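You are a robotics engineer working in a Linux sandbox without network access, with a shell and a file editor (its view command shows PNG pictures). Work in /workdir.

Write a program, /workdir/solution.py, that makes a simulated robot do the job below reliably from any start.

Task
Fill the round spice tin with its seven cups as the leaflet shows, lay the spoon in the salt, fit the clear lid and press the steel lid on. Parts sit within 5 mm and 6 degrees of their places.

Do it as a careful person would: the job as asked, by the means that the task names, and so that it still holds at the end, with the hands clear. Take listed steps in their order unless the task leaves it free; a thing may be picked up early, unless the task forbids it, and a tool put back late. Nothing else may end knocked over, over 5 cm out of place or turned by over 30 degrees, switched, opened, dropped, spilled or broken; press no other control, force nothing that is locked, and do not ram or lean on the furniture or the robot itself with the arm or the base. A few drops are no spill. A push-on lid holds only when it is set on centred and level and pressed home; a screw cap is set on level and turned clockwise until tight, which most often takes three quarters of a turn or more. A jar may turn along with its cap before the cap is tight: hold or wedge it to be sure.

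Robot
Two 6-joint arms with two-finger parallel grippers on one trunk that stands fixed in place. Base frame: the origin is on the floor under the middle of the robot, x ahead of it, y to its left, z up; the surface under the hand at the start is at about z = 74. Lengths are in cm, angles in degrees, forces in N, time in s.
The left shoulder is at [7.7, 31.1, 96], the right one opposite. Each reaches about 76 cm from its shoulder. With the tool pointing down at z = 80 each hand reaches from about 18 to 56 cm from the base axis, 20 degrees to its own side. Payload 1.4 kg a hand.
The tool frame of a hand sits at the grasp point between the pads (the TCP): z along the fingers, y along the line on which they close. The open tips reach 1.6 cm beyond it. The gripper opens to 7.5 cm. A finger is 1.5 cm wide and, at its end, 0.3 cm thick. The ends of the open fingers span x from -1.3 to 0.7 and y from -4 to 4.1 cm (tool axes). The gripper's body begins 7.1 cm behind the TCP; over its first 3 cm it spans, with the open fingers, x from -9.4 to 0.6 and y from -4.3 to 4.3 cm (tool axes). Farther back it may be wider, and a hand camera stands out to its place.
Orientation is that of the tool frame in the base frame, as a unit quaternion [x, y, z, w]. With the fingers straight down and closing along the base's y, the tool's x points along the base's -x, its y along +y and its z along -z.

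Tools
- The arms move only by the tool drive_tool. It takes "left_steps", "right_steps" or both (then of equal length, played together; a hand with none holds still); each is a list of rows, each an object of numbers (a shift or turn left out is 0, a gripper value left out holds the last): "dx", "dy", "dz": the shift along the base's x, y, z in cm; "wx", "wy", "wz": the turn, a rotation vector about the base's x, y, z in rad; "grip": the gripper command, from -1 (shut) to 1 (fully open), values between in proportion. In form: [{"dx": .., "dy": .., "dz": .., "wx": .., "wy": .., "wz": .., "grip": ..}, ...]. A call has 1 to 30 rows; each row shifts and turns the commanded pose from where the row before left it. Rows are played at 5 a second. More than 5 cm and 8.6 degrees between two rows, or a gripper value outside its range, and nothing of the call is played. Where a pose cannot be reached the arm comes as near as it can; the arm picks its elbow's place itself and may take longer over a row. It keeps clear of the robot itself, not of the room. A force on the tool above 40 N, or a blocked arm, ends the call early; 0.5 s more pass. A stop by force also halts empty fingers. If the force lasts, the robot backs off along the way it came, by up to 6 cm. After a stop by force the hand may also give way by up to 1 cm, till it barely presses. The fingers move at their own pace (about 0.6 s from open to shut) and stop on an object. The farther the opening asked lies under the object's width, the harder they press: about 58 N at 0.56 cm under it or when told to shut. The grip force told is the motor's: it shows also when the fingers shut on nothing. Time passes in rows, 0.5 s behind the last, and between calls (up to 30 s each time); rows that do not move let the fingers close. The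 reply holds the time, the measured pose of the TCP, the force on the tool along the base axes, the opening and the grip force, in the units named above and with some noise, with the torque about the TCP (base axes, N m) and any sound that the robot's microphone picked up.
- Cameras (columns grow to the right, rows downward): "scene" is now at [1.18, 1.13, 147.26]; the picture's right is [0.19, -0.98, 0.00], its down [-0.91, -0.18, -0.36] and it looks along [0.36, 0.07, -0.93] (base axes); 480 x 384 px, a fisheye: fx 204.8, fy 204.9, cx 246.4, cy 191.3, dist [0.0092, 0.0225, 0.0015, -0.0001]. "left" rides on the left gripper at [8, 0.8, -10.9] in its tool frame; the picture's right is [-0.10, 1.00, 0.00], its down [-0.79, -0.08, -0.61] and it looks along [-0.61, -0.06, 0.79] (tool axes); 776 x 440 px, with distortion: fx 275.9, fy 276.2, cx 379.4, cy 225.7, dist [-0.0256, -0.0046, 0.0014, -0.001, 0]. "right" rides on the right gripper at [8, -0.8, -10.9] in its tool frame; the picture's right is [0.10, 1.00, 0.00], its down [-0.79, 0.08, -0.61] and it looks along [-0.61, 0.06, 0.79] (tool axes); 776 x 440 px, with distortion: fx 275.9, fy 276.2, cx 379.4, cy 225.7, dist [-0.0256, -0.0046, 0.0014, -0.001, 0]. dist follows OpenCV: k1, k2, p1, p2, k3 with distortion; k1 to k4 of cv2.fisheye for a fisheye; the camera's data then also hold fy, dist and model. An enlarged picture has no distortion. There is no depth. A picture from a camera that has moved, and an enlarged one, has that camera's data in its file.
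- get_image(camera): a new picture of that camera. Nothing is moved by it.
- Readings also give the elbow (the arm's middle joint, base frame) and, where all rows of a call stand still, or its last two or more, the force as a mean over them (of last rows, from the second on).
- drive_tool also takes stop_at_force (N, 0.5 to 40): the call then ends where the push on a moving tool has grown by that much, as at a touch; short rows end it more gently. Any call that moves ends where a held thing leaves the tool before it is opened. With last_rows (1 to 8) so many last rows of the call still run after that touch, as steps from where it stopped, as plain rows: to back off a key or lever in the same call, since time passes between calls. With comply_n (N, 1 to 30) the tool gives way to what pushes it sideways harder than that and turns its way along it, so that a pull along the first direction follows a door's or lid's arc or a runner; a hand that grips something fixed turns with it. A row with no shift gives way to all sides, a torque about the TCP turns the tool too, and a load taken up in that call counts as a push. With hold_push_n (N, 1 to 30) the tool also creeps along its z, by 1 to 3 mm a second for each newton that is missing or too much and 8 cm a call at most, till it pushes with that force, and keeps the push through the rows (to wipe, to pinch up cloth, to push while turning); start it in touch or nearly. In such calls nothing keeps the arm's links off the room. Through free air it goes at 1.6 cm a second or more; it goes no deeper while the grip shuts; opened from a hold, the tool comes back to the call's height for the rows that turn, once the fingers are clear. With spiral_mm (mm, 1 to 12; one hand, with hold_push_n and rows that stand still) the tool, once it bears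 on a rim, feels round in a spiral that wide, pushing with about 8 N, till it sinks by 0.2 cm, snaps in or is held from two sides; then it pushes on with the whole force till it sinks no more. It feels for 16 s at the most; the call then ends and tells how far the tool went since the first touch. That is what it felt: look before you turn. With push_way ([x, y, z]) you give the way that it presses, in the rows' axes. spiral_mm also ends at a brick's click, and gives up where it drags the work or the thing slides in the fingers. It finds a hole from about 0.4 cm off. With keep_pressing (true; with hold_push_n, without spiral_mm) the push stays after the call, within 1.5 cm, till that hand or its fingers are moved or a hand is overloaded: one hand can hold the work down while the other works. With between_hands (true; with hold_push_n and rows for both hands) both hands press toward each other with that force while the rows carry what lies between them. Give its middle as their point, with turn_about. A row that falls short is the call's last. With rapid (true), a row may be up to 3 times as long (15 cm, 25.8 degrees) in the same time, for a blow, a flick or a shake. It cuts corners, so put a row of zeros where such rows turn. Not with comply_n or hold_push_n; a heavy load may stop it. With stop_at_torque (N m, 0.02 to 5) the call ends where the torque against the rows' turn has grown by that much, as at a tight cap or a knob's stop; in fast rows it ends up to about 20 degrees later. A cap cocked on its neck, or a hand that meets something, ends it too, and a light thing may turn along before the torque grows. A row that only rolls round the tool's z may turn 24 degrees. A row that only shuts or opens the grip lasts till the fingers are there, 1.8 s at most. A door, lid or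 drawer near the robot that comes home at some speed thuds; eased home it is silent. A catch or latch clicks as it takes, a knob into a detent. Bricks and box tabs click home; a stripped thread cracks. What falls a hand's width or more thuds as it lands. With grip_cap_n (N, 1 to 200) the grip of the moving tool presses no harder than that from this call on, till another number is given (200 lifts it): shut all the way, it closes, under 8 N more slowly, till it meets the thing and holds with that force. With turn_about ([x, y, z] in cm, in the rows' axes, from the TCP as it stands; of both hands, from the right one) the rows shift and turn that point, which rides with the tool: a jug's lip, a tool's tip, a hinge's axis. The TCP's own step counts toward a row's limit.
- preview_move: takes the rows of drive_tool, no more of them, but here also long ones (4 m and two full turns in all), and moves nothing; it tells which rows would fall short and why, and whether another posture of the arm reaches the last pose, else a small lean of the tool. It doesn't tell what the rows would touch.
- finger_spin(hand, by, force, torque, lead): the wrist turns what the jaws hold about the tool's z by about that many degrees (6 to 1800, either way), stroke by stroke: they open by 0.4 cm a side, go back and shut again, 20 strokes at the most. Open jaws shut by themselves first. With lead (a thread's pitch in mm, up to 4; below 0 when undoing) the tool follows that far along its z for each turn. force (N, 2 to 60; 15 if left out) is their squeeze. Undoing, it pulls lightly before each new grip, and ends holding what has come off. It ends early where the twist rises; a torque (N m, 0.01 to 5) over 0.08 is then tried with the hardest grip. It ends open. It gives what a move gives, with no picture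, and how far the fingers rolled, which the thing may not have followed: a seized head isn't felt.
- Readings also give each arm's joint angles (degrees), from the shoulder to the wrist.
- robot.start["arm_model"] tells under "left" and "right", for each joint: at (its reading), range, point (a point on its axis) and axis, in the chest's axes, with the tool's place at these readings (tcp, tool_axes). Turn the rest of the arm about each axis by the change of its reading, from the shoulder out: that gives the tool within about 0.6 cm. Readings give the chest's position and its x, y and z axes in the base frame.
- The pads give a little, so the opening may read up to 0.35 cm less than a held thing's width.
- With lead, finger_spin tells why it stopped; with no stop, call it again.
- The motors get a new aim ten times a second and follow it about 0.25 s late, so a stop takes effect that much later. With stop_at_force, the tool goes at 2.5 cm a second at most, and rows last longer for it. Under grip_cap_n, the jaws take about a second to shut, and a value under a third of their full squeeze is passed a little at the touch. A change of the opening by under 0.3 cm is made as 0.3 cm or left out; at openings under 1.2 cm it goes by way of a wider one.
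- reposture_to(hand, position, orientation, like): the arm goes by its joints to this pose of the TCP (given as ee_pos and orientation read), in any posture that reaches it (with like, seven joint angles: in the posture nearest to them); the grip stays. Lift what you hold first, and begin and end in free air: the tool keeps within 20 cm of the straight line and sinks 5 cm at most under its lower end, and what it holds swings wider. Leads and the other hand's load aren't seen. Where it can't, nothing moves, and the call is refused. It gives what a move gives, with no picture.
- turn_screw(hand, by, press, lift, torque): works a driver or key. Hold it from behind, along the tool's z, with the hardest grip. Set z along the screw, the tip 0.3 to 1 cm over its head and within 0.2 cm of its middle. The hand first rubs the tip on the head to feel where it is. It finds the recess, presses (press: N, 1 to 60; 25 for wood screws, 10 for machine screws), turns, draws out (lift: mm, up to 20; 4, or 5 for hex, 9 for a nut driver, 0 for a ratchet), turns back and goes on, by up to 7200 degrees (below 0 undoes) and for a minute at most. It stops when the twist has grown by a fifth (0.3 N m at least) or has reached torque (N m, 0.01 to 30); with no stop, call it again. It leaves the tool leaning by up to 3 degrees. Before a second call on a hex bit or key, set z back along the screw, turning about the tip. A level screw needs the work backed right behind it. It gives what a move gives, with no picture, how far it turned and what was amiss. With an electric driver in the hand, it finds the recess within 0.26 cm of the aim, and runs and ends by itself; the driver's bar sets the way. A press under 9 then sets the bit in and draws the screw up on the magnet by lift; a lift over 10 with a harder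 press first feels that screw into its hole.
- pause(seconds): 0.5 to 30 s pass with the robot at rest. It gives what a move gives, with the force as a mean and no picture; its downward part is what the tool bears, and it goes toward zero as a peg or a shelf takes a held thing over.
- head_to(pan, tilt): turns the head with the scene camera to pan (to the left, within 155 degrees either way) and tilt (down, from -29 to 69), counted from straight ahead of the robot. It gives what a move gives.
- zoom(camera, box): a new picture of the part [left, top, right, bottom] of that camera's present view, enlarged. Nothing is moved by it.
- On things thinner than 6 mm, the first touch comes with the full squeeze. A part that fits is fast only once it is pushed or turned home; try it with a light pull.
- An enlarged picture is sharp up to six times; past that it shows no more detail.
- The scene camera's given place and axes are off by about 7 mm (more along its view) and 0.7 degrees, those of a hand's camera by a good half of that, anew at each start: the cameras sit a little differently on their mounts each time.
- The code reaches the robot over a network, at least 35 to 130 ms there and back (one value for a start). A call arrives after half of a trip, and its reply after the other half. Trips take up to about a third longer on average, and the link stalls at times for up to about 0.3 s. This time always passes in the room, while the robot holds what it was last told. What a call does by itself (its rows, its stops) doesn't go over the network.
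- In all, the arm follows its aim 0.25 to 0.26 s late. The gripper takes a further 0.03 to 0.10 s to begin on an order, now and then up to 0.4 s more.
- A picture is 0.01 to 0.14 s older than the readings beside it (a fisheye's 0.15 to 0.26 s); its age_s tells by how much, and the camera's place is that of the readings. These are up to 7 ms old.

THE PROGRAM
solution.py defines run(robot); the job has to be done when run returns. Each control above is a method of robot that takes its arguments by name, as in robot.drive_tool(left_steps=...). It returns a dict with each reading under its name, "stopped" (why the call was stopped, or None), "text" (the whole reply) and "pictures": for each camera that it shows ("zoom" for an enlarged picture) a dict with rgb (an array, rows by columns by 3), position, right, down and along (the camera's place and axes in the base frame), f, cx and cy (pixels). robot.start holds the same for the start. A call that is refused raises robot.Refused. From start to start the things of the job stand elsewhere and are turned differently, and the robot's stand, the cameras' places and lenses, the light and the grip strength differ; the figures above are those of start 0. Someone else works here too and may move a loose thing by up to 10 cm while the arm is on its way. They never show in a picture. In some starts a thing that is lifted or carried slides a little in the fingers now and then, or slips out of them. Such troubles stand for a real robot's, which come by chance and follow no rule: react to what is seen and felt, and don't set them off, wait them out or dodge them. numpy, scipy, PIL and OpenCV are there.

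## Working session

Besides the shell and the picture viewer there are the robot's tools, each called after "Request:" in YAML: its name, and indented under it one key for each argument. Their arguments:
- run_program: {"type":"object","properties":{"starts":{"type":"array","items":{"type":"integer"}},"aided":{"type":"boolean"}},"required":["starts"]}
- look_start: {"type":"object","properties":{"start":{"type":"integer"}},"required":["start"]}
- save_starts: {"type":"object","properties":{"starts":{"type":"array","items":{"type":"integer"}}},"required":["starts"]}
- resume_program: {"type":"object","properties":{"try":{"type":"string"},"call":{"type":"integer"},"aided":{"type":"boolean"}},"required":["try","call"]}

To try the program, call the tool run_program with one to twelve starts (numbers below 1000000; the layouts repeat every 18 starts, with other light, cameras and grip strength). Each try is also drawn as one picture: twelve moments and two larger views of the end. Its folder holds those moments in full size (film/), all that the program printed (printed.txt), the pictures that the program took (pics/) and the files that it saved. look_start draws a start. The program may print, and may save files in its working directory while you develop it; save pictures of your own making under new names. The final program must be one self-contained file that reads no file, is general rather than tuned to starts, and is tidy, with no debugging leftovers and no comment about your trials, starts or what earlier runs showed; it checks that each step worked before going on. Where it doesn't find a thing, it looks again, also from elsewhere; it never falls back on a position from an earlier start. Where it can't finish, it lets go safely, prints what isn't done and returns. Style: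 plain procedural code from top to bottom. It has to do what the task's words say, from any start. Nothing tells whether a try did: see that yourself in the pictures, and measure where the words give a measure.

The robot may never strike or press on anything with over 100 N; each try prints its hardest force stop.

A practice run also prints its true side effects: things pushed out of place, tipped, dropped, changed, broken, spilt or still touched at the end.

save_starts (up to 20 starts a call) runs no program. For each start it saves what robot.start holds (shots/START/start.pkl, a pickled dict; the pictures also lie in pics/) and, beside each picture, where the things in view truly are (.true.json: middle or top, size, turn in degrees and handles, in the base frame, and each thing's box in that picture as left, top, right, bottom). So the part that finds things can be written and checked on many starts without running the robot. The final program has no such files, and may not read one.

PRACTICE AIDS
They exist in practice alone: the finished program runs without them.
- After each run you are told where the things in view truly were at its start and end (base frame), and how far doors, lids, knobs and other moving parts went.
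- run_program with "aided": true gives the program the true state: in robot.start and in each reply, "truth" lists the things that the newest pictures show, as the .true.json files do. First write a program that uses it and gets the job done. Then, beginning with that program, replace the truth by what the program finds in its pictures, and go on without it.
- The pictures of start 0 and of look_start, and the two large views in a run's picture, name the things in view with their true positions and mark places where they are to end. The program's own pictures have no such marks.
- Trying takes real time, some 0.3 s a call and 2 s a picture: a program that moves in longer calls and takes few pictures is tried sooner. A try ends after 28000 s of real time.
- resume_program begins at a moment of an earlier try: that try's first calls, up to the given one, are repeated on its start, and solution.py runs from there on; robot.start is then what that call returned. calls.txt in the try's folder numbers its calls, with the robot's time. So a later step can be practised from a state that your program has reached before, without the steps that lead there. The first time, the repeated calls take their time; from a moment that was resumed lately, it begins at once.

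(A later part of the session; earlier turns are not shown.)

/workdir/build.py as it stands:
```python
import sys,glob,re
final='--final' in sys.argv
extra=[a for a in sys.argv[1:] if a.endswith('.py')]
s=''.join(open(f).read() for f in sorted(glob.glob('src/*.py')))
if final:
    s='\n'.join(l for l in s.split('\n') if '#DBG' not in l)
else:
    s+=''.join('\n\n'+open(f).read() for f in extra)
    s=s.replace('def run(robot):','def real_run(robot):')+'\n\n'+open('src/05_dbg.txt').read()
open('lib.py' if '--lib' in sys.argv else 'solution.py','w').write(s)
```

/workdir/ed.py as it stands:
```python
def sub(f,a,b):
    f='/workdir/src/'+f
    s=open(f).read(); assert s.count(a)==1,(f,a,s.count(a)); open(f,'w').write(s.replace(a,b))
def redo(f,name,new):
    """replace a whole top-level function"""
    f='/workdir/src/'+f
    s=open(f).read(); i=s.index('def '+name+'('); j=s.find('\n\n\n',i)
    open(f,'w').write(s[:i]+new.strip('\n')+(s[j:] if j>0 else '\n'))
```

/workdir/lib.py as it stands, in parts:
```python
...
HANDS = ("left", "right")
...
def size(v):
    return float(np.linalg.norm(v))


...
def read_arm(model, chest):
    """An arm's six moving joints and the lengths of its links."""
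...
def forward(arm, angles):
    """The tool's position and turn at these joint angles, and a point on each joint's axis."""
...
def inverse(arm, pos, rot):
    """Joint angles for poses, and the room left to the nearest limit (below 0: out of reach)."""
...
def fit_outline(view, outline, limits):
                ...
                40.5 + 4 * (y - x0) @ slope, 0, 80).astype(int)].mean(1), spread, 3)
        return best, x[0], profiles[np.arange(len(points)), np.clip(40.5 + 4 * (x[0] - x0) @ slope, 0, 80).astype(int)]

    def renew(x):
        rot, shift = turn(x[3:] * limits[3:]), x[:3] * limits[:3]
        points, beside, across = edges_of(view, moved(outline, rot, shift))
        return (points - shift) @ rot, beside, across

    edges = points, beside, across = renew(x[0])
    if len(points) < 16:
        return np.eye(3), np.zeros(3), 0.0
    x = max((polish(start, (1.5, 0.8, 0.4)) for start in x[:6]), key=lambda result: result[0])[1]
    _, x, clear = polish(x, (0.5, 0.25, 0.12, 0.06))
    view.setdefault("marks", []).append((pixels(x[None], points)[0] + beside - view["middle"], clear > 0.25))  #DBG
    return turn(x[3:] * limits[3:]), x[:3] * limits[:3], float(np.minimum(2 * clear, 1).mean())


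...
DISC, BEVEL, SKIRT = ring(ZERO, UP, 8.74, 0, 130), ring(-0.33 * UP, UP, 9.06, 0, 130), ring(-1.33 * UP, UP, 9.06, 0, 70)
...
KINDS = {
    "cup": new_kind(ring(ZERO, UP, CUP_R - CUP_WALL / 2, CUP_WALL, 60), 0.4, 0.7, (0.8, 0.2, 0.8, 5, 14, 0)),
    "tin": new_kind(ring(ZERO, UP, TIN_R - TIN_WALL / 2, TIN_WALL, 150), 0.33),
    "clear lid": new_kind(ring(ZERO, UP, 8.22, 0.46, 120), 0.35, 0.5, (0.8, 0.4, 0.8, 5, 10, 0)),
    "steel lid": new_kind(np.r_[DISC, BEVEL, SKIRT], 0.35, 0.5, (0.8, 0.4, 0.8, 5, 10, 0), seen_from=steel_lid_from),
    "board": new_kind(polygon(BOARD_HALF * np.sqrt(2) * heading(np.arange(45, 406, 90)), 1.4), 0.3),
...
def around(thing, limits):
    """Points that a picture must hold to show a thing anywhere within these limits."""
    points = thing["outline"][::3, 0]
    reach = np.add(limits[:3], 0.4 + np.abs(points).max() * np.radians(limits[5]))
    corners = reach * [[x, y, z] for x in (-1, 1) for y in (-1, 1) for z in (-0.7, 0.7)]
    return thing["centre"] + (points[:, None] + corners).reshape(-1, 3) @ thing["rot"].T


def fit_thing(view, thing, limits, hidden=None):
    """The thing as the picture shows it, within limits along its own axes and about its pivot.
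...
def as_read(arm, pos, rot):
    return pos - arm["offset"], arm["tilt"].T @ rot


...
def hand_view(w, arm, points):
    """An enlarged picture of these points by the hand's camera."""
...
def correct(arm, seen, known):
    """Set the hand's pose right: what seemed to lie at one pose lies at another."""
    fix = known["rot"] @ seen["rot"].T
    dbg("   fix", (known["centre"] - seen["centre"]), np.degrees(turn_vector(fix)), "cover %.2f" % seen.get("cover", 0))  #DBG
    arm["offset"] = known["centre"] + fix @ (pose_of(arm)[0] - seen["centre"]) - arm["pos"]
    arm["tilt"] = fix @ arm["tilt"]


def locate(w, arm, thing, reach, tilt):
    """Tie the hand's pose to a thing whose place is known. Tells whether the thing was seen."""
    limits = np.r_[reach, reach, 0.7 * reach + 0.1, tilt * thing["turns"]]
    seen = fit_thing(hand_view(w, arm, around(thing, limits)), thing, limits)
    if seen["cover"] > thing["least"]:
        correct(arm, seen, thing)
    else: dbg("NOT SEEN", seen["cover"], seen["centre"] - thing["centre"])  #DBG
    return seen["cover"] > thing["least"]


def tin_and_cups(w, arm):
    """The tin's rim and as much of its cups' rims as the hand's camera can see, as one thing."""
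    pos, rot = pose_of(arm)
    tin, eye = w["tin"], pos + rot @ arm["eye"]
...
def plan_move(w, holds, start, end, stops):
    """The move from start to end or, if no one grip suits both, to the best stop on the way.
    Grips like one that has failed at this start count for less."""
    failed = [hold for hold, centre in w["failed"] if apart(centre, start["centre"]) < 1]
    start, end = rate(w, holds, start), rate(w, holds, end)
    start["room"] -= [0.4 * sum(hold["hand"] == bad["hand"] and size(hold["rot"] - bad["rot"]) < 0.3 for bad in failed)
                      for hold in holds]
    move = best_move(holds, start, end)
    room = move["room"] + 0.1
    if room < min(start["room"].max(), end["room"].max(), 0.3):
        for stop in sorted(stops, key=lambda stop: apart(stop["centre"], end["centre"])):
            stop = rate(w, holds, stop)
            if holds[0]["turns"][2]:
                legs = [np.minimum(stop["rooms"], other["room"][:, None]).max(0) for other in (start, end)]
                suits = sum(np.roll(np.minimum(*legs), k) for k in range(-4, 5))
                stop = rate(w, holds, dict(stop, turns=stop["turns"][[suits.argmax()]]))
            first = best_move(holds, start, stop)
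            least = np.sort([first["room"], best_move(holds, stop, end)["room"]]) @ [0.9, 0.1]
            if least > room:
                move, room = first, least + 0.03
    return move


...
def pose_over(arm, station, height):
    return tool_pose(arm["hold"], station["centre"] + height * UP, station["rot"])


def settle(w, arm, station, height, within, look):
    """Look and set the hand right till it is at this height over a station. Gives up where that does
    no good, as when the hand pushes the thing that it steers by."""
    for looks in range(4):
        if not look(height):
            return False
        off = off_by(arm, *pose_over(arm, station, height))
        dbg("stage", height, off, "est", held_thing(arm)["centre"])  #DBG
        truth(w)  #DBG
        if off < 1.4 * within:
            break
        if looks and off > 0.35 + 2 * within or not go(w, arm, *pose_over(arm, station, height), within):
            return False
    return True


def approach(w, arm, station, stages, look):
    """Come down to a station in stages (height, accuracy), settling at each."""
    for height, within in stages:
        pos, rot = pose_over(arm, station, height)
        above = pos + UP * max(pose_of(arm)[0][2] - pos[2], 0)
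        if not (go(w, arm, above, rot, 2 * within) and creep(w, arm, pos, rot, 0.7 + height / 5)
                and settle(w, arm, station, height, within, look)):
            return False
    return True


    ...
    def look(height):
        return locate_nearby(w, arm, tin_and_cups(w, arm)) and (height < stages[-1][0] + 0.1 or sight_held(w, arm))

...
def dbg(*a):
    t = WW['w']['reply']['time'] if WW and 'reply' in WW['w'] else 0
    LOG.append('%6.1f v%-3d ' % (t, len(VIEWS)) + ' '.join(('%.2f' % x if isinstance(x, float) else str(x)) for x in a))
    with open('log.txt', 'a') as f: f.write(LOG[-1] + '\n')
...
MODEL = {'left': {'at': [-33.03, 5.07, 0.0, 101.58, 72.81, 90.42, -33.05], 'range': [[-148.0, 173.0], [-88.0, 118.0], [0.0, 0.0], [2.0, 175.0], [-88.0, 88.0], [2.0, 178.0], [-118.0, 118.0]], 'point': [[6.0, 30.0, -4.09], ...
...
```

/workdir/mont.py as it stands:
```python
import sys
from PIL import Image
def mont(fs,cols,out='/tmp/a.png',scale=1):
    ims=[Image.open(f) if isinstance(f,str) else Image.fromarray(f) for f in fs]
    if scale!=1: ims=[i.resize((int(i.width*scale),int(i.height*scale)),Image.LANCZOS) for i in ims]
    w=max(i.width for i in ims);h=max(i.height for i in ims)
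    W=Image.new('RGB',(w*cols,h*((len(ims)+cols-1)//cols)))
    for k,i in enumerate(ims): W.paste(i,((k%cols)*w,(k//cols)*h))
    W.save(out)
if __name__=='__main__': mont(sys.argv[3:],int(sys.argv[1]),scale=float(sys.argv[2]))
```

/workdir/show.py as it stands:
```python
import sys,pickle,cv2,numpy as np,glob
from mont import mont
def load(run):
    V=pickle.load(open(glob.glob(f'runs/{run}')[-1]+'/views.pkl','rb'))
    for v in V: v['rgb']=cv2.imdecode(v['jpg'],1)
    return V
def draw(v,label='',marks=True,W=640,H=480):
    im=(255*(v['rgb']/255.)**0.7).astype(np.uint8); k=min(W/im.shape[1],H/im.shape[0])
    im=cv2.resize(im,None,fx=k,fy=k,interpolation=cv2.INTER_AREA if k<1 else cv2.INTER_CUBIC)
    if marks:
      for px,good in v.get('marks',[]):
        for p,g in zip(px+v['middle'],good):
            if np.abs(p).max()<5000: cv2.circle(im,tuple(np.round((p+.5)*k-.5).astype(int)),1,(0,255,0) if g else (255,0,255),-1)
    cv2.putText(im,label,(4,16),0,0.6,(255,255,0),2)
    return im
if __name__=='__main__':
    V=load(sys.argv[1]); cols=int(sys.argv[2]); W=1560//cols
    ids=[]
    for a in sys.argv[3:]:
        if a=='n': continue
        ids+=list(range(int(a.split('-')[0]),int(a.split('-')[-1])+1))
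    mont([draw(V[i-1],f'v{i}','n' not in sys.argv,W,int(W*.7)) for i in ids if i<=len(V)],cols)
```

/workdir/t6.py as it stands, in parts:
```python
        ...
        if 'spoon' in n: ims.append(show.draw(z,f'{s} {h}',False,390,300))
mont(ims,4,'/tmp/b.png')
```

```bash
cd /workdir && sed -n '384,500p' runs/039_start90023/calls.txt | awk '{printf "%s:%s%s ", $1, $2, substr($4,1,1)}'; echo; ls runs/039_start90023/pics | grep png | awk -F_ '$1>=384 && $1<=500' | tr '\n' ' '; cat runs/039_start90023/pics/$(ls runs/039_start90023/pics | grep json | awk -F_ '$1>=430' | head -1)
```

```text
384:474.6z 385:474.7z 386:474.8z 387:475.0z 388:475.1z 389:475.2z 390:475.3z 391:475.4z 392:485.9d 393:487.9d 394:488.0z 395:488.5z 396:490.3d 397:491.3d 398:492.5d 399:493.8d 400:495.0d 401:495.1z 402:495.4z 403:496.6d 404:497.4d 405:498.2d 406:499.0d 407:499.8d 408:500.8d 409:502.0d 410:503.3d 411:504.3d 412:505.6d 413:512.2d 414:513.8d 415:515.5d 416:515.6z 417:515.7z 418:515.8z 419:515.9z 420:516.0z 421:516.1z 422:516.2z 423:516.3z 424:527.5d 425:530.8d 426:530.9z 427:531.4z 428:533.2d 429:534.3d 430:535.6d 431:536.6d 432:536.7z 433:537.9d 434:538.9d 435:539.0z 436:540.2d 437:541.4d 438:542.4d 439:543.4d 440:544.6d 441:545.6d 442:546.8d 443:547.8d 444:549.0d 445:550.2d 446:551.5d 447:552.7d 448:559.3d 449:562.7d 450:564.3d 451:564.4z 452:564.5z 453:564.6z 454:564.8z 455:564.9z 456:565.0z 457:565.1z 458:565.2z 459:576.1d 460:579.3d 461:579.4z 462:581.2d 463:582.2d 464:583.2d 465:583.3z 466:584.5d 467:584.6z 468:585.7d 469:586.9d 470:587.9d 471:588.9d 472:590.2d 473:591.2d 474:592.2d 475:595.4d 476:596.6d 477:597.6d 478:598.6d 479:599.9d 480:601.1d 481:602.3d 482:602.4z 483:602.6z 484:609.4d 485:610.6d 486:614.5d 487:616.7d 488:617.9d 489:619.1d 490:620.1d 491:621.4d 492:622.6d 493:623.8d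 494:630.4d 495:634.2d 496:635.9d 497:636.0z 498:636.1z 499:636.2z 500:636.3z 
385_zoom.png 386_zoom.png 389_zoom.png 390_zoom.png 394_zoom.png 395_zoom.png 400_zoom.png 404_zoom.png 410_zoom.png 424_zoom.png 425_zoom.png 426_zoom.png 427_zoom.png 428_zoom.png 429_zoom.png 430_zoom.png 431_zoom.png 434_zoom.png 435_zoom.png 441_zoom.png 442_zoom.png 457_zoom.png 458_zoom.png 459_zoom.png 460_zoom.png 461_zoom.png 462_zoom.png 463_zoom.png 464_zoom.png 468_zoom.png 469_zoom.png 474_zoom.png 477_zoom.png 494_zoom.png 495_zoom.png 496_zoom.png 497_zoom.png 498_zoom.png 499_zoom.png 500_zoom.png {"position": [35.77, -20.26, 90.65], "right": [-0.994, 0.1067, -0.0244], "down": [0.0605, 0.7217, 0.6896], "along": [0.0912, 0.684, -0.7238], "f": 1151.2, "cx": 410.4, "cy": 278.6, "age_s": 0.041}
```

```bash
cd /workdir && python3 - <<'E'
import cv2,json,glob,numpy as np
from mont import mont
F=sorted(glob.glob('runs/039_start90023/pics/*.json'),key=lambda f:int(f.split('/')[-1].split('_')[0]))
far=[]
for f in F:
    j=json.load(open(f)); p=j['position']
    if p[2]<130 and p[0]>52: far.append((f.split('/')[-1][:-5],p))
for a in far: print(a)
ims=[]
for n,p in far[-12:]:
    im=cv2.imread('runs/039_start90023/pics/'+n+'.png')[...,::-1]; im=(255*(im/255.)**0.7).astype(np.uint8)
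    k=min(380/im.shape[1],270/im.shape[0]); im=cv2.resize(im,None,fx=k,fy=k,interpolation=cv2.INTER_AREA); cv2.putText(im,n,(4,16),0,0.6,(255,255,0),2); ims.append(im)
mont(ims,4)
E
```

```text
('173_zoom', [57.17, -28.39, 94.01])
('174_zoom', [57.17, -28.39, 94.01])
('178_zoom', [53.84, -20.75, 91.61])
('179_zoom', [53.84, -20.76, 91.61])
('182_zoom', [54.26, -20.82, 88.92])
('183_zoom', [54.26, -20.82, 88.92])
('188_zoom', [53.96, -20.61, 88.75])
('189_zoom', [53.96, -20.61, 88.75])
('193_zoom', [54.01, -20.49, 85.74])
('198_zoom', [54.0, -20.36, 84.39])
('205_zoom', [54.02, -20.46, 84.22])
('434_zoom', [52.21, 20.0, 89.45])
('435_zoom', [52.2, 20.02, 89.43])
('441_zoom', [52.82, 19.95, 85.31])
('442_zoom', [52.82, 19.95, 85.31])
('468_zoom', [60.55, 18.46, 85.36])
('469_zoom', [60.55, 18.46, 85.36])
('474_zoom', [61.19, 18.91, 82.62])
('477_zoom', [60.61, 18.91, 82.14])
('504_zoom', [60.37, 18.98, 85.22])
('508_zoom', [61.18, 18.7, 83.37])
('510_zoom', [60.36, 18.71, 82.22])
('526_zoom', [60.34, 18.64, 82.59])
('527_zoom', [60.34, 18.64, 82.59])
('1005_zoom', [52.14, -22.49, 98.6])
('1006_zoom', [52.13, -22.46, 98.57])
('1012_zoom', [52.15, -23.04, 93.56])
('1013_zoom', [52.15, -23.06, 93.53])
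('1016_zoom', [52.32, -23.06, 93.68])
('1017_zoom', [52.32, -23.06, 93.68])
('1021_zoom', [52.3, -23.16, 90.93])
('1024_zoom', [52.31, -23.07, 91.09])
('1027_zoom', [52.27, -23.14, 89.98])
```

View /tmp/a.png

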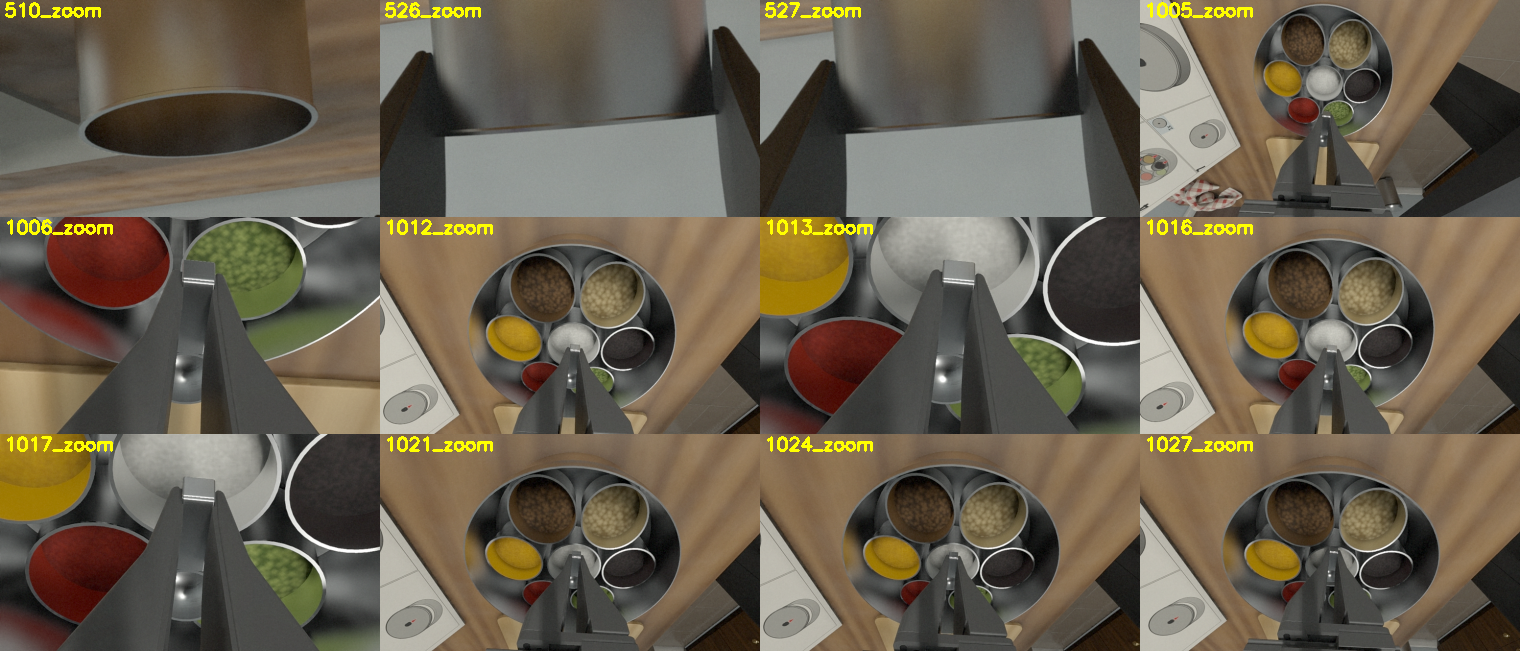

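```bash
cd /workdir && cat > solution.py <<'E'
def run(robot):
    print(robot.start.get("stopped"), robot.start.get("text", "")[:700])
E
```

```text
(no output)
```

Request:
resume_program:
  try: "runs/039_start90023"
  call: 496

```text
start 90023: the program ran to its end; ended at 636 s after 0 calls; force stops 3, the hardest at 40 N; side effects: none; picture: runs/041_start90023/film.png
truly, at the start (base frame, cm): round spice tin middle [51.3, -13.3, 77.4], turned -85.0 degrees; salt cup middle [39.3, 0.8, 76.5], turned 168.0 degrees; turmeric cup middle [38.3, 19.4, 76.8], turned 0.0 degrees; chilli cup middle [65.1, 26.8, 76.6], turned -36.0 degrees; fennel cup middle [59.0, 7.5, 76.8], turned -90.0 degrees; mustard cup middle [39.8, 29.1, 76.8], turned 52.0 degrees; coriander cup middle [49.7, 20.9, 76.8], turned 39.0 degrees; cumin cup middle [66.2, 16.0, 76.4], turned 127.0 degrees; little spice spoon middle [50.5, 9.7, 75.2], turned -30.0 degrees; clear inner lid middle [52.4, -57.7, 75.5], turned -178.0 degrees; spice tin lid middle [57.1, -37.8, 76.1], turned 81.0 degrees; grey drying mat middle [51.0, -45.4, 74.2], turned -99.0 degrees; square beech board middle [50.0, 16.5, 74.4], turned -90.0 degrees
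truly, at the end (base frame, cm): round spice tin middle [51.3, -13.2, 77.4], turned -85.0 degrees; salt cup middle [51.3, -13.2, 76.3], turned 144.0 degrees; turmeric cup middle [57.1, -13.4, 76.3], turned -66.0 degrees; chilli cup middle [54.3, -8.3, 76.3], turned -56.0 degrees; fennel cup middle [48.6, -8.1, 76.3], turned -36.0 degrees; mustard cup middle [39.8, 29.1, 76.8], turned 52.0 degrees; coriander cup middle [49.7, 20.9, 76.8], turned 39.0 degrees; cumin cup middle [38.2, -14.0, 76.0], turned 92.0 degrees; little spice spoon middle [50.5, 9.7, 75.2], turned -30.0 degrees; clear inner lid middle [52.4, -57.7, 75.5], turned -178.0 degrees; spice tin lid middle [57.1, -37.8, 76.1], turned 81.0 degrees; grey drying mat middle [51.0, -45.4, 74.2], turned -99.0 degrees
None time: 635.9
left_ee_pos: [14.56, 51.58, 98.49]
left_orientation: [-0.573, 0.82, 0.001, 0.003]
left_ft_force: [-0.4, 0.8, -0.1]
left_mean force: [0.59, 0.89, 0.32]
left_torque: [-0.01, 0.0, -0.01]
left_finger_gap: 7.46
left_gripper_force: 0.0
left_joint angles: [-68.6, 0.5, 0.0, 102.9, 76.2, 89.9, 1.3]
left_elbow: [6.79, 32.11, 122.39]
right_ee_pos: [14.84, -51.15, 97.49]
right_orientation: [0.574, 0.819, 0.0, 0.004]
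right_ft_force: [0.8, -0.1, 0.9]
right_mean force: [0.13, -0.1, 0.03]
right_torque: [0.01, -0.01, -0.02]
right_finger_gap: 7.5
right_gripper_force: 0.0
right_joint angles: [-67.9, -0.1, 0.0, 105.8, 73.9, 89.7, 2.1]
right_elbow: [6.7, -31.8, 122.4]
left joints allow a turn about t
```

Request:
resume_program:
  try: "runs/039_start90023"
  call: 423

```text
start 90023: the program ran to its end; ended at 516 s after 0 calls; force stops 3, the hardest at 40 N; side effects: none; picture: runs/042_start90023/film.png
truly, at the start (base frame, cm): round spice tin middle [51.3, -13.3, 77.4], turned -85.0 degrees; salt cup middle [39.3, 0.8, 76.5], turned 168.0 degrees; turmeric cup middle [38.3, 19.4, 76.8], turned 0.0 degrees; chilli cup middle [65.1, 26.8, 76.6], turned -36.0 degrees; fennel cup middle [59.0, 7.5, 76.8], turned -90.0 degrees; mustard cup middle [39.8, 29.1, 76.8], turned 52.0 degrees; coriander cup middle [49.7, 20.9, 76.8], turned 39.0 degrees; cumin cup middle [66.2, 16.0, 76.4], turned 127.0 degrees; little spice spoon middle [50.5, 9.7, 75.2], turned -30.0 degrees; clear inner lid middle [52.4, -57.7, 75.5], turned -178.0 degrees; spice tin lid middle [57.1, -37.8, 76.1], turned 81.0 degrees; grey drying mat middle [51.0, -45.4, 74.2], turned -99.0 degrees; square beech board middle [50.0, 16.5, 74.4], turned -90.0 degrees
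truly, at the end (base frame, cm): round spice tin middle [51.3, -13.2, 77.4], turned -85.0 degrees; salt cup middle [51.3, -13.2, 76.3], turned 144.0 degrees; turmeric cup middle [57.1, -13.4, 76.3], turned -66.0 degrees; chilli cup middle [54.3, -8.3, 76.3], turned -56.0 degrees; fennel cup middle [48.6, -8.1, 76.3], turned -36.0 degrees; mustard cup middle [39.8, 29.1, 76.8], turned 52.0 degrees; coriander cup middle [49.7, 20.9, 76.8], turned 39.0 degrees; cumin cup middle [74.5, 14.8, 76.0], turned 132.0 degrees; little spice spoon middle [50.5, 9.7, 75.2], turned -30.0 degrees; clear inner lid middle [52.4, -57.7, 75.5], turned -178.0 degrees; spice tin lid middle [57.1, -37.8, 76.1], turned 81.0 degrees; grey drying mat middle [51.0, -45.4, 74.2], turned -99.0 degrees
None 4.61 times; it has an f, cx and cy of its own
```

Request:
resume_program:
  try: "runs/039_start90023"
  call: 404

```text
start 90023: the program ran to its end; ended at 497 s after 0 calls; force stops 0; side effects: none; picture: runs/043_start90023/film.png
truly, at the start (base frame, cm): round spice tin middle [51.3, -13.3, 77.4], turned -85.0 degrees; salt cup middle [39.3, 0.8, 76.5], turned 168.0 degrees; turmeric cup middle [38.3, 19.4, 76.8], turned 0.0 degrees; chilli cup middle [65.1, 26.8, 76.6], turned -36.0 degrees; fennel cup middle [59.0, 7.5, 76.8], turned -90.0 degrees; mustard cup middle [39.8, 29.1, 76.8], turned 52.0 degrees; coriander cup middle [49.7, 20.9, 76.8], turned 39.0 degrees; cumin cup middle [66.2, 16.0, 76.4], turned 127.0 degrees; little spice spoon middle [50.5, 9.7, 75.2], turned -30.0 degrees; clear inner lid middle [52.4, -57.7, 75.5], turned -178.0 degrees; spice tin lid middle [57.1, -37.8, 76.1], turned 81.0 degrees; grey drying mat middle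 [51.0, -45.4, 74.2], turned -99.0 degrees; square beech board middle [50.0, 16.5, 74.4], turned -90.0 degrees
truly, at the end (base frame, cm): round spice tin middle [51.3, -13.2, 77.4], turned -85.0 degrees; salt cup middle [51.3, -13.2, 76.3], turned 144.0 degrees; turmeric cup middle [57.1, -13.4, 76.3], turned -66.0 degrees; chilli cup middle [54.3, -8.3, 76.3], turned -56.0 degrees; fennel cup middle [48.6, -8.1, 76.3], turned -36.0 degrees; mustard cup middle [39.8, 29.1, 76.8], turned 52.0 degrees; coriander cup middle [49.7, 20.9, 76.8], turned 39.0 degrees; little spice spoon middle [50.5, 9.7, 75.2], turned -30.0 degrees; clear inner lid middle [52.4, -57.7, 75.5], turned -178.0 degrees; spice tin lid middle [57.1, -37.8, 76.1], turned 81.0 degrees; square beech board middle [50.0, 16.5, 74.4], turned -90.0 degrees; checked cloth middle [92.1, 34.5, 75.8], its own corners [[95.6, 24.6, 74.1], [85.9, 28.8, 74.1], [81.5, 29.5, 74.2], [98.0, 48.5, 74.4]], 29% lying open; spice tin leaflet middle [80.1, -14.9, 87.3], turned -90.0 degrees; grey drying mat middle [51.0, -45.4, 74.2], turned -99.0 degrees
None time: 497.4
left_ee_pos: [67.89, 14.94, 85.02]
left_orientation: [0.129, 0.937, -0.038, 0.323]
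left_ft_force: [-10.7, 2.6, 0.1]
left_torque: [-0.03, -0.08, -0.01]
left_finger_gap: 7.42
left_gripper_force: 0.1
left_joint angles: [13.7, 73.9, 0.0, 22.4, 45.7, 89.4, -1.9]
left_elbow: [32.59, 23.5, 103.29]
left hand out of reach, approached as far as the arm can: row 1 (row 1: the arm is stretched; short by 0.2 cm and 4.0 degrees)
right_ee_pos: [14.82, -51.17, 97.49]
right_orientation: [0.574, 0.819, 0.0, 0.004]
right_ft_force: [0.0, -1.1, 0.9]
right_torque: [0.03, 0.0, 0.02]
right_finger_gap: 7.5
right_gripper_force: 0.1
right_joint angles: [-68.0, 0.0, 0.0, 105.7, 74.0, 89.7, 2.1]
right_elbow:
```

Request:
resume_program:
  try: "runs/039_start90023"
  call: 407

```text
start 90023: the program ran to its end; ended at 500 s after 0 calls; force stops 1, the hardest at 40 N; side effects: none; picture: runs/044_start90023/film.png
truly, at the start (base frame, cm): round spice tin middle [51.3, -13.3, 77.4], turned -85.0 degrees; salt cup middle [39.3, 0.8, 76.5], turned 168.0 degrees; turmeric cup middle [38.3, 19.4, 76.8], turned 0.0 degrees; chilli cup middle [65.1, 26.8, 76.6], turned -36.0 degrees; fennel cup middle [59.0, 7.5, 76.8], turned -90.0 degrees; mustard cup middle [39.8, 29.1, 76.8], turned 52.0 degrees; coriander cup middle [49.7, 20.9, 76.8], turned 39.0 degrees; cumin cup middle [66.2, 16.0, 76.4], turned 127.0 degrees; little spice spoon middle [50.5, 9.7, 75.2], turned -30.0 degrees; clear inner lid middle [52.4, -57.7, 75.5], turned -178.0 degrees; spice tin lid middle [57.1, -37.8, 76.1], turned 81.0 degrees; grey drying mat middle [51.0, -45.4, 74.2], turned -99.0 degrees; square beech board middle [50.0, 16.5, 74.4], turned -90.0 degrees
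truly, at the end (base frame, cm): round spice tin middle [51.3, -13.2, 77.4], turned -85.0 degrees; salt cup middle [51.3, -13.2, 76.3], turned 144.0 degrees; turmeric cup middle [57.1, -13.4, 76.3], turned -66.0 degrees; chilli cup middle [54.3, -8.3, 76.3], turned -56.0 degrees; fennel cup middle [48.6, -8.1, 76.3], turned -36.0 degrees; coriander cup middle [49.7, 20.9, 76.8], turned 39.0 degrees; cumin cup middle [74.5, 14.8, 76.0], turned 132.0 degrees; clear inner lid middle [52.4, -57.7, 75.5], turned -178.0 degrees; spice tin lid middle [57.1, -37.8, 76.1], turned 81.0 degrees; square beech board middle [50.0, 16.5, 74.4], turned -90.0 degrees; checked cloth middle [92.1, 34.5, 75.8], its own corners [[95.6, 24.6, 74.1], [85.9, 28.8, 74.1], [81.5, 29.5, 74.2], [98.0, 48.5, 74.4]], 29% lying open; spice tin leaflet middle [80.1, -14.9, 87.3], turned -90.0 degrees; grey drying mat middle [51.0, -45.4, 74.2], turned -99.0 degrees
stopped in row 1 (left hand): the force on the tool passed its limit at 40 N (the readings are from after the stop); the commanded pose is now the measured one time: 499.8
left_ee_pos: [65.59, 15.48, 80.89]
left_orientation: [0.131, 0.954, -0.033, 0.267]
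left_ft_force: [8.1, -2.0, -0.8]
left_torque: [0.02, 0.12, -0.01]
left_finger_gap: 7.42
left_gripper_force: 0.1
left_joint angles: [13.7, 74.4, 0.0, 27.9, 46.4, 89.4, -1.9]
left_elbow: [32.69, 23.5, 103.09]
left hand out of reach, approached as far as the arm can: row 1 (row 1: the arm is stretched; short by 2.3 cm and 1.0 degrees)
right_ee_pos: [14.85, -51.16, 97.49]
right_orientation: [0.574, 0.819, 0.001, 0.004]
right_ft_force: [-0.5, -0.4, 0.4]
right_torque: [0.03, 0.0, 0.03]
right_finger_gap: 7.5
right_gripper_force: 0.1
right_joint angles: [-67.9, 0.0, 0.0, 105.7, 74.0, 89.7, 2.1]
right_elbow
```

```bash
cd /workdir && python3 build.py --final && python3 show.py 040_start90023 3 99-103 && python3 - <<'E'
import cv2,numpy as np
from mont import mont
a=cv2.imread('/tmp/a.png')
ims=[]
for n in ('435_zoom','441_zoom','442_zoom'):
    im=cv2.imread('runs/039_start90023/pics/'+n+'.png'); im=(255*(im/255.)**0.7).astype(np.uint8)
    t=np.zeros((300,a.shape[1]//3,3),np.uint8); k=min(t.shape[1]/im.shape[1],300/im.shape[0]); im=cv2.resize(im,None,fx=k,fy=k,interpolation=cv2.INTER_AREA); t[:im.shape[0],:im.shape[1]]=im[:300,:t.shape[1]]; cv2.putText(t,n,(4,16),0,0.6,(0,255,255),2); ims.append(t)
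b=np.hstack(ims); cv2.imwrite('/tmp/b.png',np.vstack([a[:,:b.shape[1]],b]))
E
```

```text
(no output)
```

View /tmp/b.png

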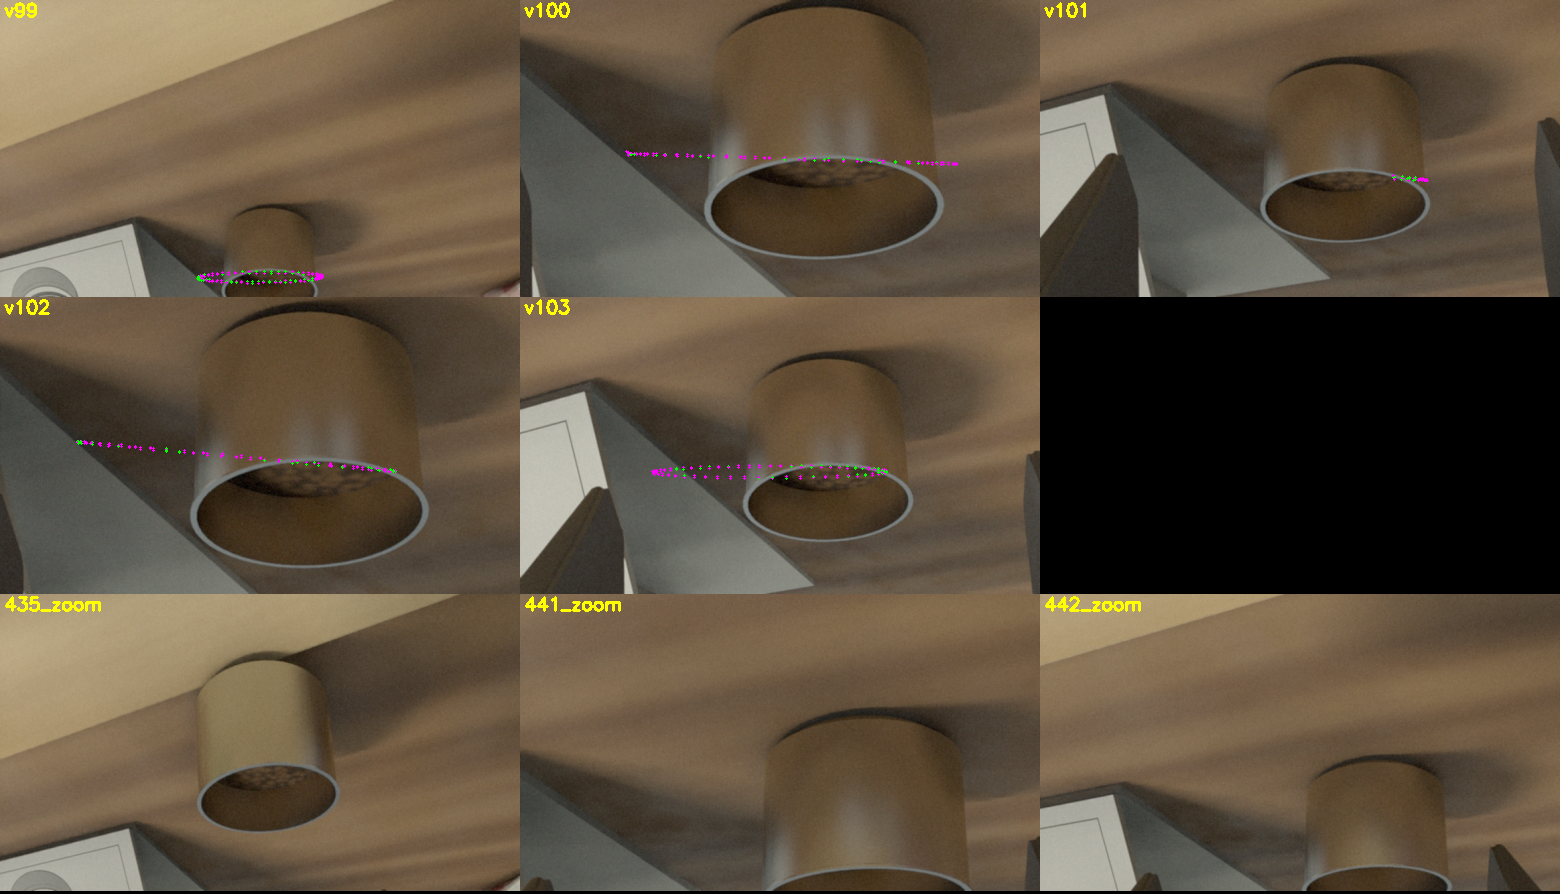

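```bash
cd /workdir && cat > t52.py <<'E'
import glob,re,numpy as np,collections
R=collections.defaultdict(list)
for f in sorted(glob.glob('runs/0[234]*_start*/log.txt')):
    if int(f[5:8])<25: continue
    kind=None;phase=0;n=0
    for l in open(f):
        if '====' in l:
            kind=('cup' if ' cup ' in l else 'spoon' if 'spoon' in l else 'clear' if 'clear' in l else 'steel'); phase=0;n=0
            if ' w 4.0' in l: kind='slide'
            pitch=re.search(r'pitch (-?\d+)',l).group(1)
        elif re.search(r' gap 0 ',l): phase=1;n=0
        elif ' fix ' in l and kind:
            c=float(l.split('cover')[1]); 
            if c>0: R[(kind,phase,min(n,1))].append((c,f[5:-8],l.split()[1],pitch,re.sub(' +',' ',l.split('fix')[1].split('cover')[0])))
            n+=1
for k in sorted(R):
    v=sorted(R[k]); print(k,len(v),np.percentile([x[0] for x in v],[1,5,50]).round(2))
    for x in v[:6 if k[1]==0 and k[0]!='slide' else 2]: print('     ',*x)
E
python3 t52.py
```

```text
Traceback (most recent call last):
  File "/workdir/t52.py", line 10, in <module>
    pitch=re.search(r'pitch (-?\d+)',l).group(1)
          ^^^^^^^^^^^^^^^^^^^^^^^^^^^^^^^^^^^
AttributeError: 'NoneType' object has no attribute 'group'
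```

```bash
cd /workdir && sed -i "s/if '====' in l:/if '====' in l and 'pitch' in l:/" t52.py && python3 t52.py
```

```text
('clear', 0, 0) 41 [0.82 0.87 0.95]
      0.79 034_start84 v158 0  [-0.45 1.32 -0.03] [ 0.71 2.8 -0. ] 
      0.86 038_start1170 v179 0  [-1.32 0.71 0.41] [-0.94 4.01 0.01] 
      0.87 029_start66 v156 0  [-0.54 1.46 0.05] [-0.03 1.74 -0. ] 
      0.87 034_start72 v185 0  [-0.79 0.62 0.21] [-1.13 3.09 0.01] 
      0.87 038_start1062 v178 0  [-0.99 0.74 -0.18] [-0.4 2.58 0.01] 
      0.9 034_start83 v158 0  [ 0.82 -1.88 0.75] [-1.13 -4.18 0.07] 
('clear', 0, 1) 98 [0.79 0.8  0.86]
      0.77 034_start72 v187 0  [0.02 0.11 0.02] [-0.05 -0.04 -0. ] 
      0.79 025_start26 v172 0  [-0.06 -0.02 0.01] [ 0.12 -0.1 -0. ] 
      0.79 030_start78 v176 35  [-0. 0.03 -0.01] [-0.05 -0.05 -0. ] 
      0.79 038_start1170 v181 0  [-0.1 -0.06 -0. ] [-0.06 -0.16 0. ] 
      0.79 040_start90026 v177 0  [ 0.02 0.02 -0. ] [0.07 0.11 0. ] 
      0.8 038_start90015 v233 15  [0.04 0.04 0.04] [0.11 0.04 0. ] 
('clear', 1, 0) 41 [0.65 0.73 0.8 ]
      0.61 028_start56 v241 30  [-0.03 -0.26 -0.1 ] [-1.04 0.29 0. ] 
      0.7 025_start27 v183 15  [-0. -0.02 0.07] [-0.12 -0.47 0. ] 
('clear', 1, 1) 206 [0.6  0.62 0.72]
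      0.55 025_start40 v194 0  [ 0.14 -0.24 0.02] [-0.27 -0.66 -5.08] 
      0.55 025_start40 v214 0  [ 0.03 0.02 -0.05] [ 0.21 0.17 -5. ] 
('cup', 0, 0) 512 [0.7  0.85 1.  ]
      0.41 025_start28 v3 15  [2.58 2.55 0.5 ] [11.61 -0.45 0.16] 
      0.42 036_start90003 v11 45  [ 2.11 0.98 -1.2 ] [10.39 11.45 2.62] 
      0.43 036_start90003 v6 45  [ 2.07 0.87 -1.19] [11.01 11.47 2.62] 
      0.43 040_start90023 v99 50  [-3.17 2.11 -2.21] [-6.24 -8.53 1.05] 
      0.66 025_start29 v103 40  [-1.16 1.08 -1.29] [ 3.02 1.06 -0. ] 
      0.7 034_start80 v67 35  [ 0.89 -0.24 0.1 ] [-0.76 -5.36 0. ] 
('cup', 0, 1) 1235 [0.6  0.74 1.  ]
      0.4 040_start90023 v101 50  [-0.29 0.37 0.12] [-6.73 -1.12 1.21] 
      0.54 025_start41 v44 10  [-0.04 0.05 -0.05] [-0.02 0.22 0.18] 
      0.56 025_start37 v181 30  [ 0.06 -0.12 0.09] [-0.05 -0.1 -0.18] 
      0.56 025_start37 v202 15  [ 0.04 -0.12 -0.07] [-0.03 -0.07 -0.1 ] 
      0.56 025_start41 v43 10  [-0.2 -0.13 -0.01] [-0.2 0.53 -0.86] 
      0.56 025_start41 v45 10  [ 0.01 -0.15 0.04] [-0.19 -0.18 -1.61] 
('cup', 1, 0) 334 [0.54 0.59 0.68]
      0.5 028_start56 v144 25  [-0.4 0.23 1.79] [-0.93 -4.97 0. ] 
      0.51 025_start26 v140 10  [ 0.15 -0.08 -0.67] [ 4.93 -0.07 0. ] 
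('cup', 1, 1) 2054 [0.47 0.51 0.66]
      0.31 028_start56 v146 25  [ 0.11 -0.26 0.13] [ 1.04 -2.27 3.08] 
      0.33 028_start56 v148 25  [0.06 0.26 0.58] [-0.6 -2.47 1.15] 
('slide', 0, 0) 41 [0.68 0.72 0.81]
      0.66 038_start90017 v187 10  [ 0.28 -0.11 0.06] [-0.28 -0.92 -1.51] 
      0.72 034_start72 v24 15  [ 0.3 -0.67 0.08] [-5.65 -1.29 -0. ] 
('slide', 0, 1) 267 [0.48 0.52 0.69]
      0.46 038_start90017 v192 10  [ 0.03 -0.05 -0.02] [-0.01 0. -0.01] 
      0.47 028_start46 v160 15  [0.01 0.04 0.03] [-0.04 -0.09 -0.07] 
('spoon', 0, 0) 89 [0.51 0.57 0.83]
      0.48 025_start28 v181 -20  [ 0.02 -1.47 -0.66] [-1.68 0.86 5.44] 
      0.51 025_start41 v230 45  [-0.49 -0.54 0.63] [-1.03 0.28 -0.45] 
      0.52 025_start28 v177 -20  [ 0.07 -0.05 0.13] [-0.52 -0.11 -0.68] 
      0.55 025_start28 v188 -30  [-0.13 -1.14 0.24] [-0.38 -0.99 3.71] 
      0.56 025_start41 v226 30  [-0.4 -0.57 0.74] [-0.96 -0.34 -0.14] 
      0.58 028_start46 v176 35  [ 0.39 -1.49 1.03] [-0.57 5.84 -4.76] 
('spoon', 0, 1) 221 [0.47 0.55 0.8 ]
      0.46 025_start41 v220 15  [ 0.25 -0.11 0.15] [-0.05 0.04 -0.44] 
      0.46 025_start41 v232 45  [-0.04 0.58 -0.08] [-0.64 -0.06 0.05] 
      0.47 025_start41 v231 45  [ 0.16 -0.19 -0.45] [-0.22 -0.04 -0.64] 
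      0.47 025_start41 v233 45  [ 0.04 0.09 -0.05] [-0.36 -0.15 -0.22] 
      0.49 025_start41 v222 15  [-0.07 0.09 -0.05] [-0.2 0.04 0.14] 
      0.5 025_start41 v221 15  [ 0.09 -0.32 -0.19] [-0.67 0.12 -0.06] 
('spoon', 1, 0) 69 [0.63 0.64 0.82]
      0.63 029_start47 v146 25  [ 0.06 0.41 -0.21] [ 1.5 -0.07 -0.28] 
      0.63 030_start57 v145 30  [ 0.08 0.21 -0.09] [ 1.04 -0.16 -0.26] 
('spoon', 1, 1) 208 [0.62 0.63 0.7 ]
      0.55 025_start40 v179 -5  [ 0.2 -0.16 -0.04] [ 0.12 -0.56 -5.02] 
      0.62 028_start42 v198 0  [ 0.04 -0.31 0.1 ] [-0.33 0.05 -0.34] 
('steel', 0, 0) 44 [0.82 0.83 0.89]
      0.82 028_start42 v249 20  [ 0.05 -0.02 -0.05] [ 0.32 -0.71 -0. ] 
      0.83 025_start26 v184 0  [ 0.51 -0.27 -0.02] [-1.33 -1.22 0.01] 
      0.83 029_start66 v170 0  [-0.6 0.55 0.26] [-1.32 2.73 0.01] 
      0.83 038_start1170 v193 0  [-0.76 -0.18 0.45] [-3.37 2.32 0.04] 
      0.84 034_start84 v173 0  [-0.48 0.45 -0.03] [-0.86 2.39 -0. ] 
      0.85 030_start63 v200 15  [0.44 0.13 0.01] [-0.02 -1.29 -0. ] 
('steel', 0, 1) 101 [0.74 0.78 0.84]
      0.74 030_start67 v224 20  [-0.03 0.02 0.01] [-0.06 -0. 0. ] 
      0.74 034_start87 v202 20  [-0.04 0.04 0.02] [ 0. 0.1 -0. ] 
      0.77 030_start67 v248 20  [-0.01 -0.08 -0.03] [-0.02 0.02 0. ] 
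      0.77 031_start67 v5 20  [-0.05 0.03 0.01] [ 0.06 0.02 -0. ] 
      0.77 034_start87 v201 20  [-0.06 -0.11 -0.07] [ 0. -0.06 0. ] 
      0.78 025_start27 v194 20  [ 0.03 -0.1 -0. ] [-0.09 0.07 -0. ] 
('steel', 1, 0) 42 [0.73 0.75 0.93]
      0.72 028_start56 v271 30  [-0. 0.12 0.04] [0.12 0.35 0. ] 
      0.75 034_start87 v205 20  [ 0.02 0.23 -0.37] [-1.21 1.62 -0. ] 
('steel', 1, 1) 160 [0.53 0.61 0.88]
      0.53 031_start67 v36 20  [ 0.45 -0.19 0.01] [-0.48 1.2 0. ] 
      0.53 031_start67 v37 20  [-0.08 -0.01 0.06] [ 0.05 -0.15 -0. ] 
```

```bash
cd /workdir && cat > /tmp/e5.py <<'E'
import sys; sys.path.insert(0,'/workdir')
from ed import *
sub('22_things.py','CUP_WALL, 60), 0.4, 0.7,','CUP_WALL, 60), 0.55, 0.7,')
sub('22_things.py','0.46, 120), 0.35, 0.5,','0.46, 120), 0.5, 0.5,')
sub('22_things.py','BEVEL, SKIRT], 0.35, 0.5,','BEVEL, SKIRT], 0.5, 0.5,')
sub('20_vision.py','''    edges = points, beside, across = renew(x[0])
    if len(points) < 16:
''','''    expected, edges = len(points), renew(x[0])
    points, beside, across = edges
    if len(points) < max(16, 0.6 * expected):
''')
redo('30_hand.py','locate','''
def locate(w, arm, thing, reach, tilt):
    """Tie the hand's pose to a thing whose place is known. Tells whether the thing was seen; an outline
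    that is fitted edge-on doesn't count, since any straight edge bears it out."""
    limits = np.r_[reach, reach, 0.7 * reach + 0.1, tilt * thing["turns"]]
    view = hand_view(w, arm, around(thing, limits))
    seen = fit_thing(view, thing, limits)
    if seen["cover"] <= thing["least"] or (view["eye"] - seen["centre"]) @ seen["rot"][:, 2] < 1.5:
        dbg("NOT SEEN", seen["cover"], seen["centre"] - thing["centre"], (view["eye"] - seen["centre"]) @ seen["rot"][:, 2])  #DBG
        return False
    correct(arm, seen, thing)
    return True
''')
sub('50_handle.py','''def settle(w, arm, station, height, within, look):
''','''def too_far(arm, station):
    """Whether the stretched arm would fall clearly short of a station."""
    pos, rot = as_read(arm, *pose_over(arm, station, 0))
    dbg("   reach", size(forward(arm, inverse(arm, pos, rot)[0])[0] - pos), inverse(arm, pos, rot)[1])  #DBG
    return size(forward(arm, inverse(arm, pos, rot)[0])[0] - pos) > 0.6


def settle(w, arm, station, height, within, look):
''')
sub('50_handle.py','''        if not look(height):
            return False
        off =''','''        if not look(height) or too_far(arm, station):
            return False
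        off =''')
sub('50_handle.py','''    """Come down to a station in stages (height, accuracy), settling at each."""
''','''    """Come down to a station in stages (height, accuracy), settling at each."""
    if too_far(arm, station):
        return False
''')
sub('40_plan.py','''    start["room"] -= [0.4 * sum(hold["hand"] == bad["hand"] and size(hold["rot"] - bad["rot"]) < 0.3 for bad in failed)
                      for hold in holds]
''','''    start["room"] -= [0.4 * sum(hold["hand"] == bad["hand"] and size(hold["rot"] - bad["rot"]) < 0.3 for bad in failed)
                      for hold in holds]
    start["room"] += max(0.15 - start["room"].max(), 0)
''')
sub('40_plan.py','''    Grips like one that has failed at this start count for less."""''','''    Grips like one that has failed at this start count for less. A tight start is no reason for a tight end."""''')
E
python3 /tmp/e5.py && python3 build.py --lib && python3 build.py && python3 - <<'E'
from lib import *
for h in HANDS:
    arm=read_arm(MODEL[h],np.array([0,0,96.]))
    print(h,np.degrees(arm['crank']),arm['upper'],arm['fore'])
    rng=np.random.default_rng(0); e=[]
    for _ in range(300):
        q=[rng.uniform(-50,50),rng.uniform(0,75),rng.uniform(25,120),rng.uniform(-30,80),rng.uniform(40,140),rng.uniform(-110,110)]
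        p,r,_=forward(arm,q); e.append(size(forward(arm,inverse(arm,p,r)[0])[0]-p))
    print(np.percentile(e,[50,90,99,100]))
E
```

```text
left 13.7411561775061 26.402753644269758 25.223118363913695
[0.01 0.01 0.02 0.02]
right 13.747469775914716 26.40226694812398 25.2284621013648
[0.01 0.01 0.02 0.02]
```

```bash
cd /workdir && python3 - <<'E'
from ed import *
sub('40_plan.py','''start["room"] += max(0.15 - start["room"].max(), 0)''','''start["room"] -= min(start["room"].max(), 0)''')
E
python3 build.py --lib && python3 build.py
```

```text
(no output)
```

Request:
resume_program:
  try: "runs/039_start90023"
  call: 383

```text
start 90023: the program ran to its end; ended at 1432 s after 716 calls; force stops 0; side effects: none; picture: runs/045_start90023/film.png
truly, at the start (base frame, cm): round spice tin middle [51.3, -13.3, 77.4], turned -85.0 degrees; salt cup middle [39.3, 0.8, 76.5], turned 168.0 degrees; turmeric cup middle [38.3, 19.4, 76.8], turned 0.0 degrees; chilli cup middle [65.1, 26.8, 76.6], turned -36.0 degrees; fennel cup middle [59.0, 7.5, 76.8], turned -90.0 degrees; mustard cup middle [39.8, 29.1, 76.8], turned 52.0 degrees; coriander cup middle [49.7, 20.9, 76.8], turned 39.0 degrees; cumin cup middle [66.2, 16.0, 76.4], turned 127.0 degrees; little spice spoon middle [50.5, 9.7, 75.2], turned -30.0 degrees; clear inner lid middle [52.4, -57.7, 75.5], turned -178.0 degrees; spice tin lid middle [57.1, -37.8, 76.1], turned 81.0 degrees; grey drying mat middle [51.0, -45.4, 74.2], turned -99.0 degrees; square beech board middle [50.0, 16.5, 74.4], turned -90.0 degrees
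truly, at the end (base frame, cm): round spice tin middle [51.4, -13.2, 77.4], turned -85.0 degrees; mustard cup middle [45.7, -13.3, 76.3], turned 14.0 degrees; coriander cup middle [48.5, -18.3, 76.3], turned 59.0 degrees; spice tin lid middle [51.4, -13.2, 81.4], turned 111.0 degrees; grey drying mat middle [51.0, -45.4, 74.2], turned -99.0 degrees
Done.
```

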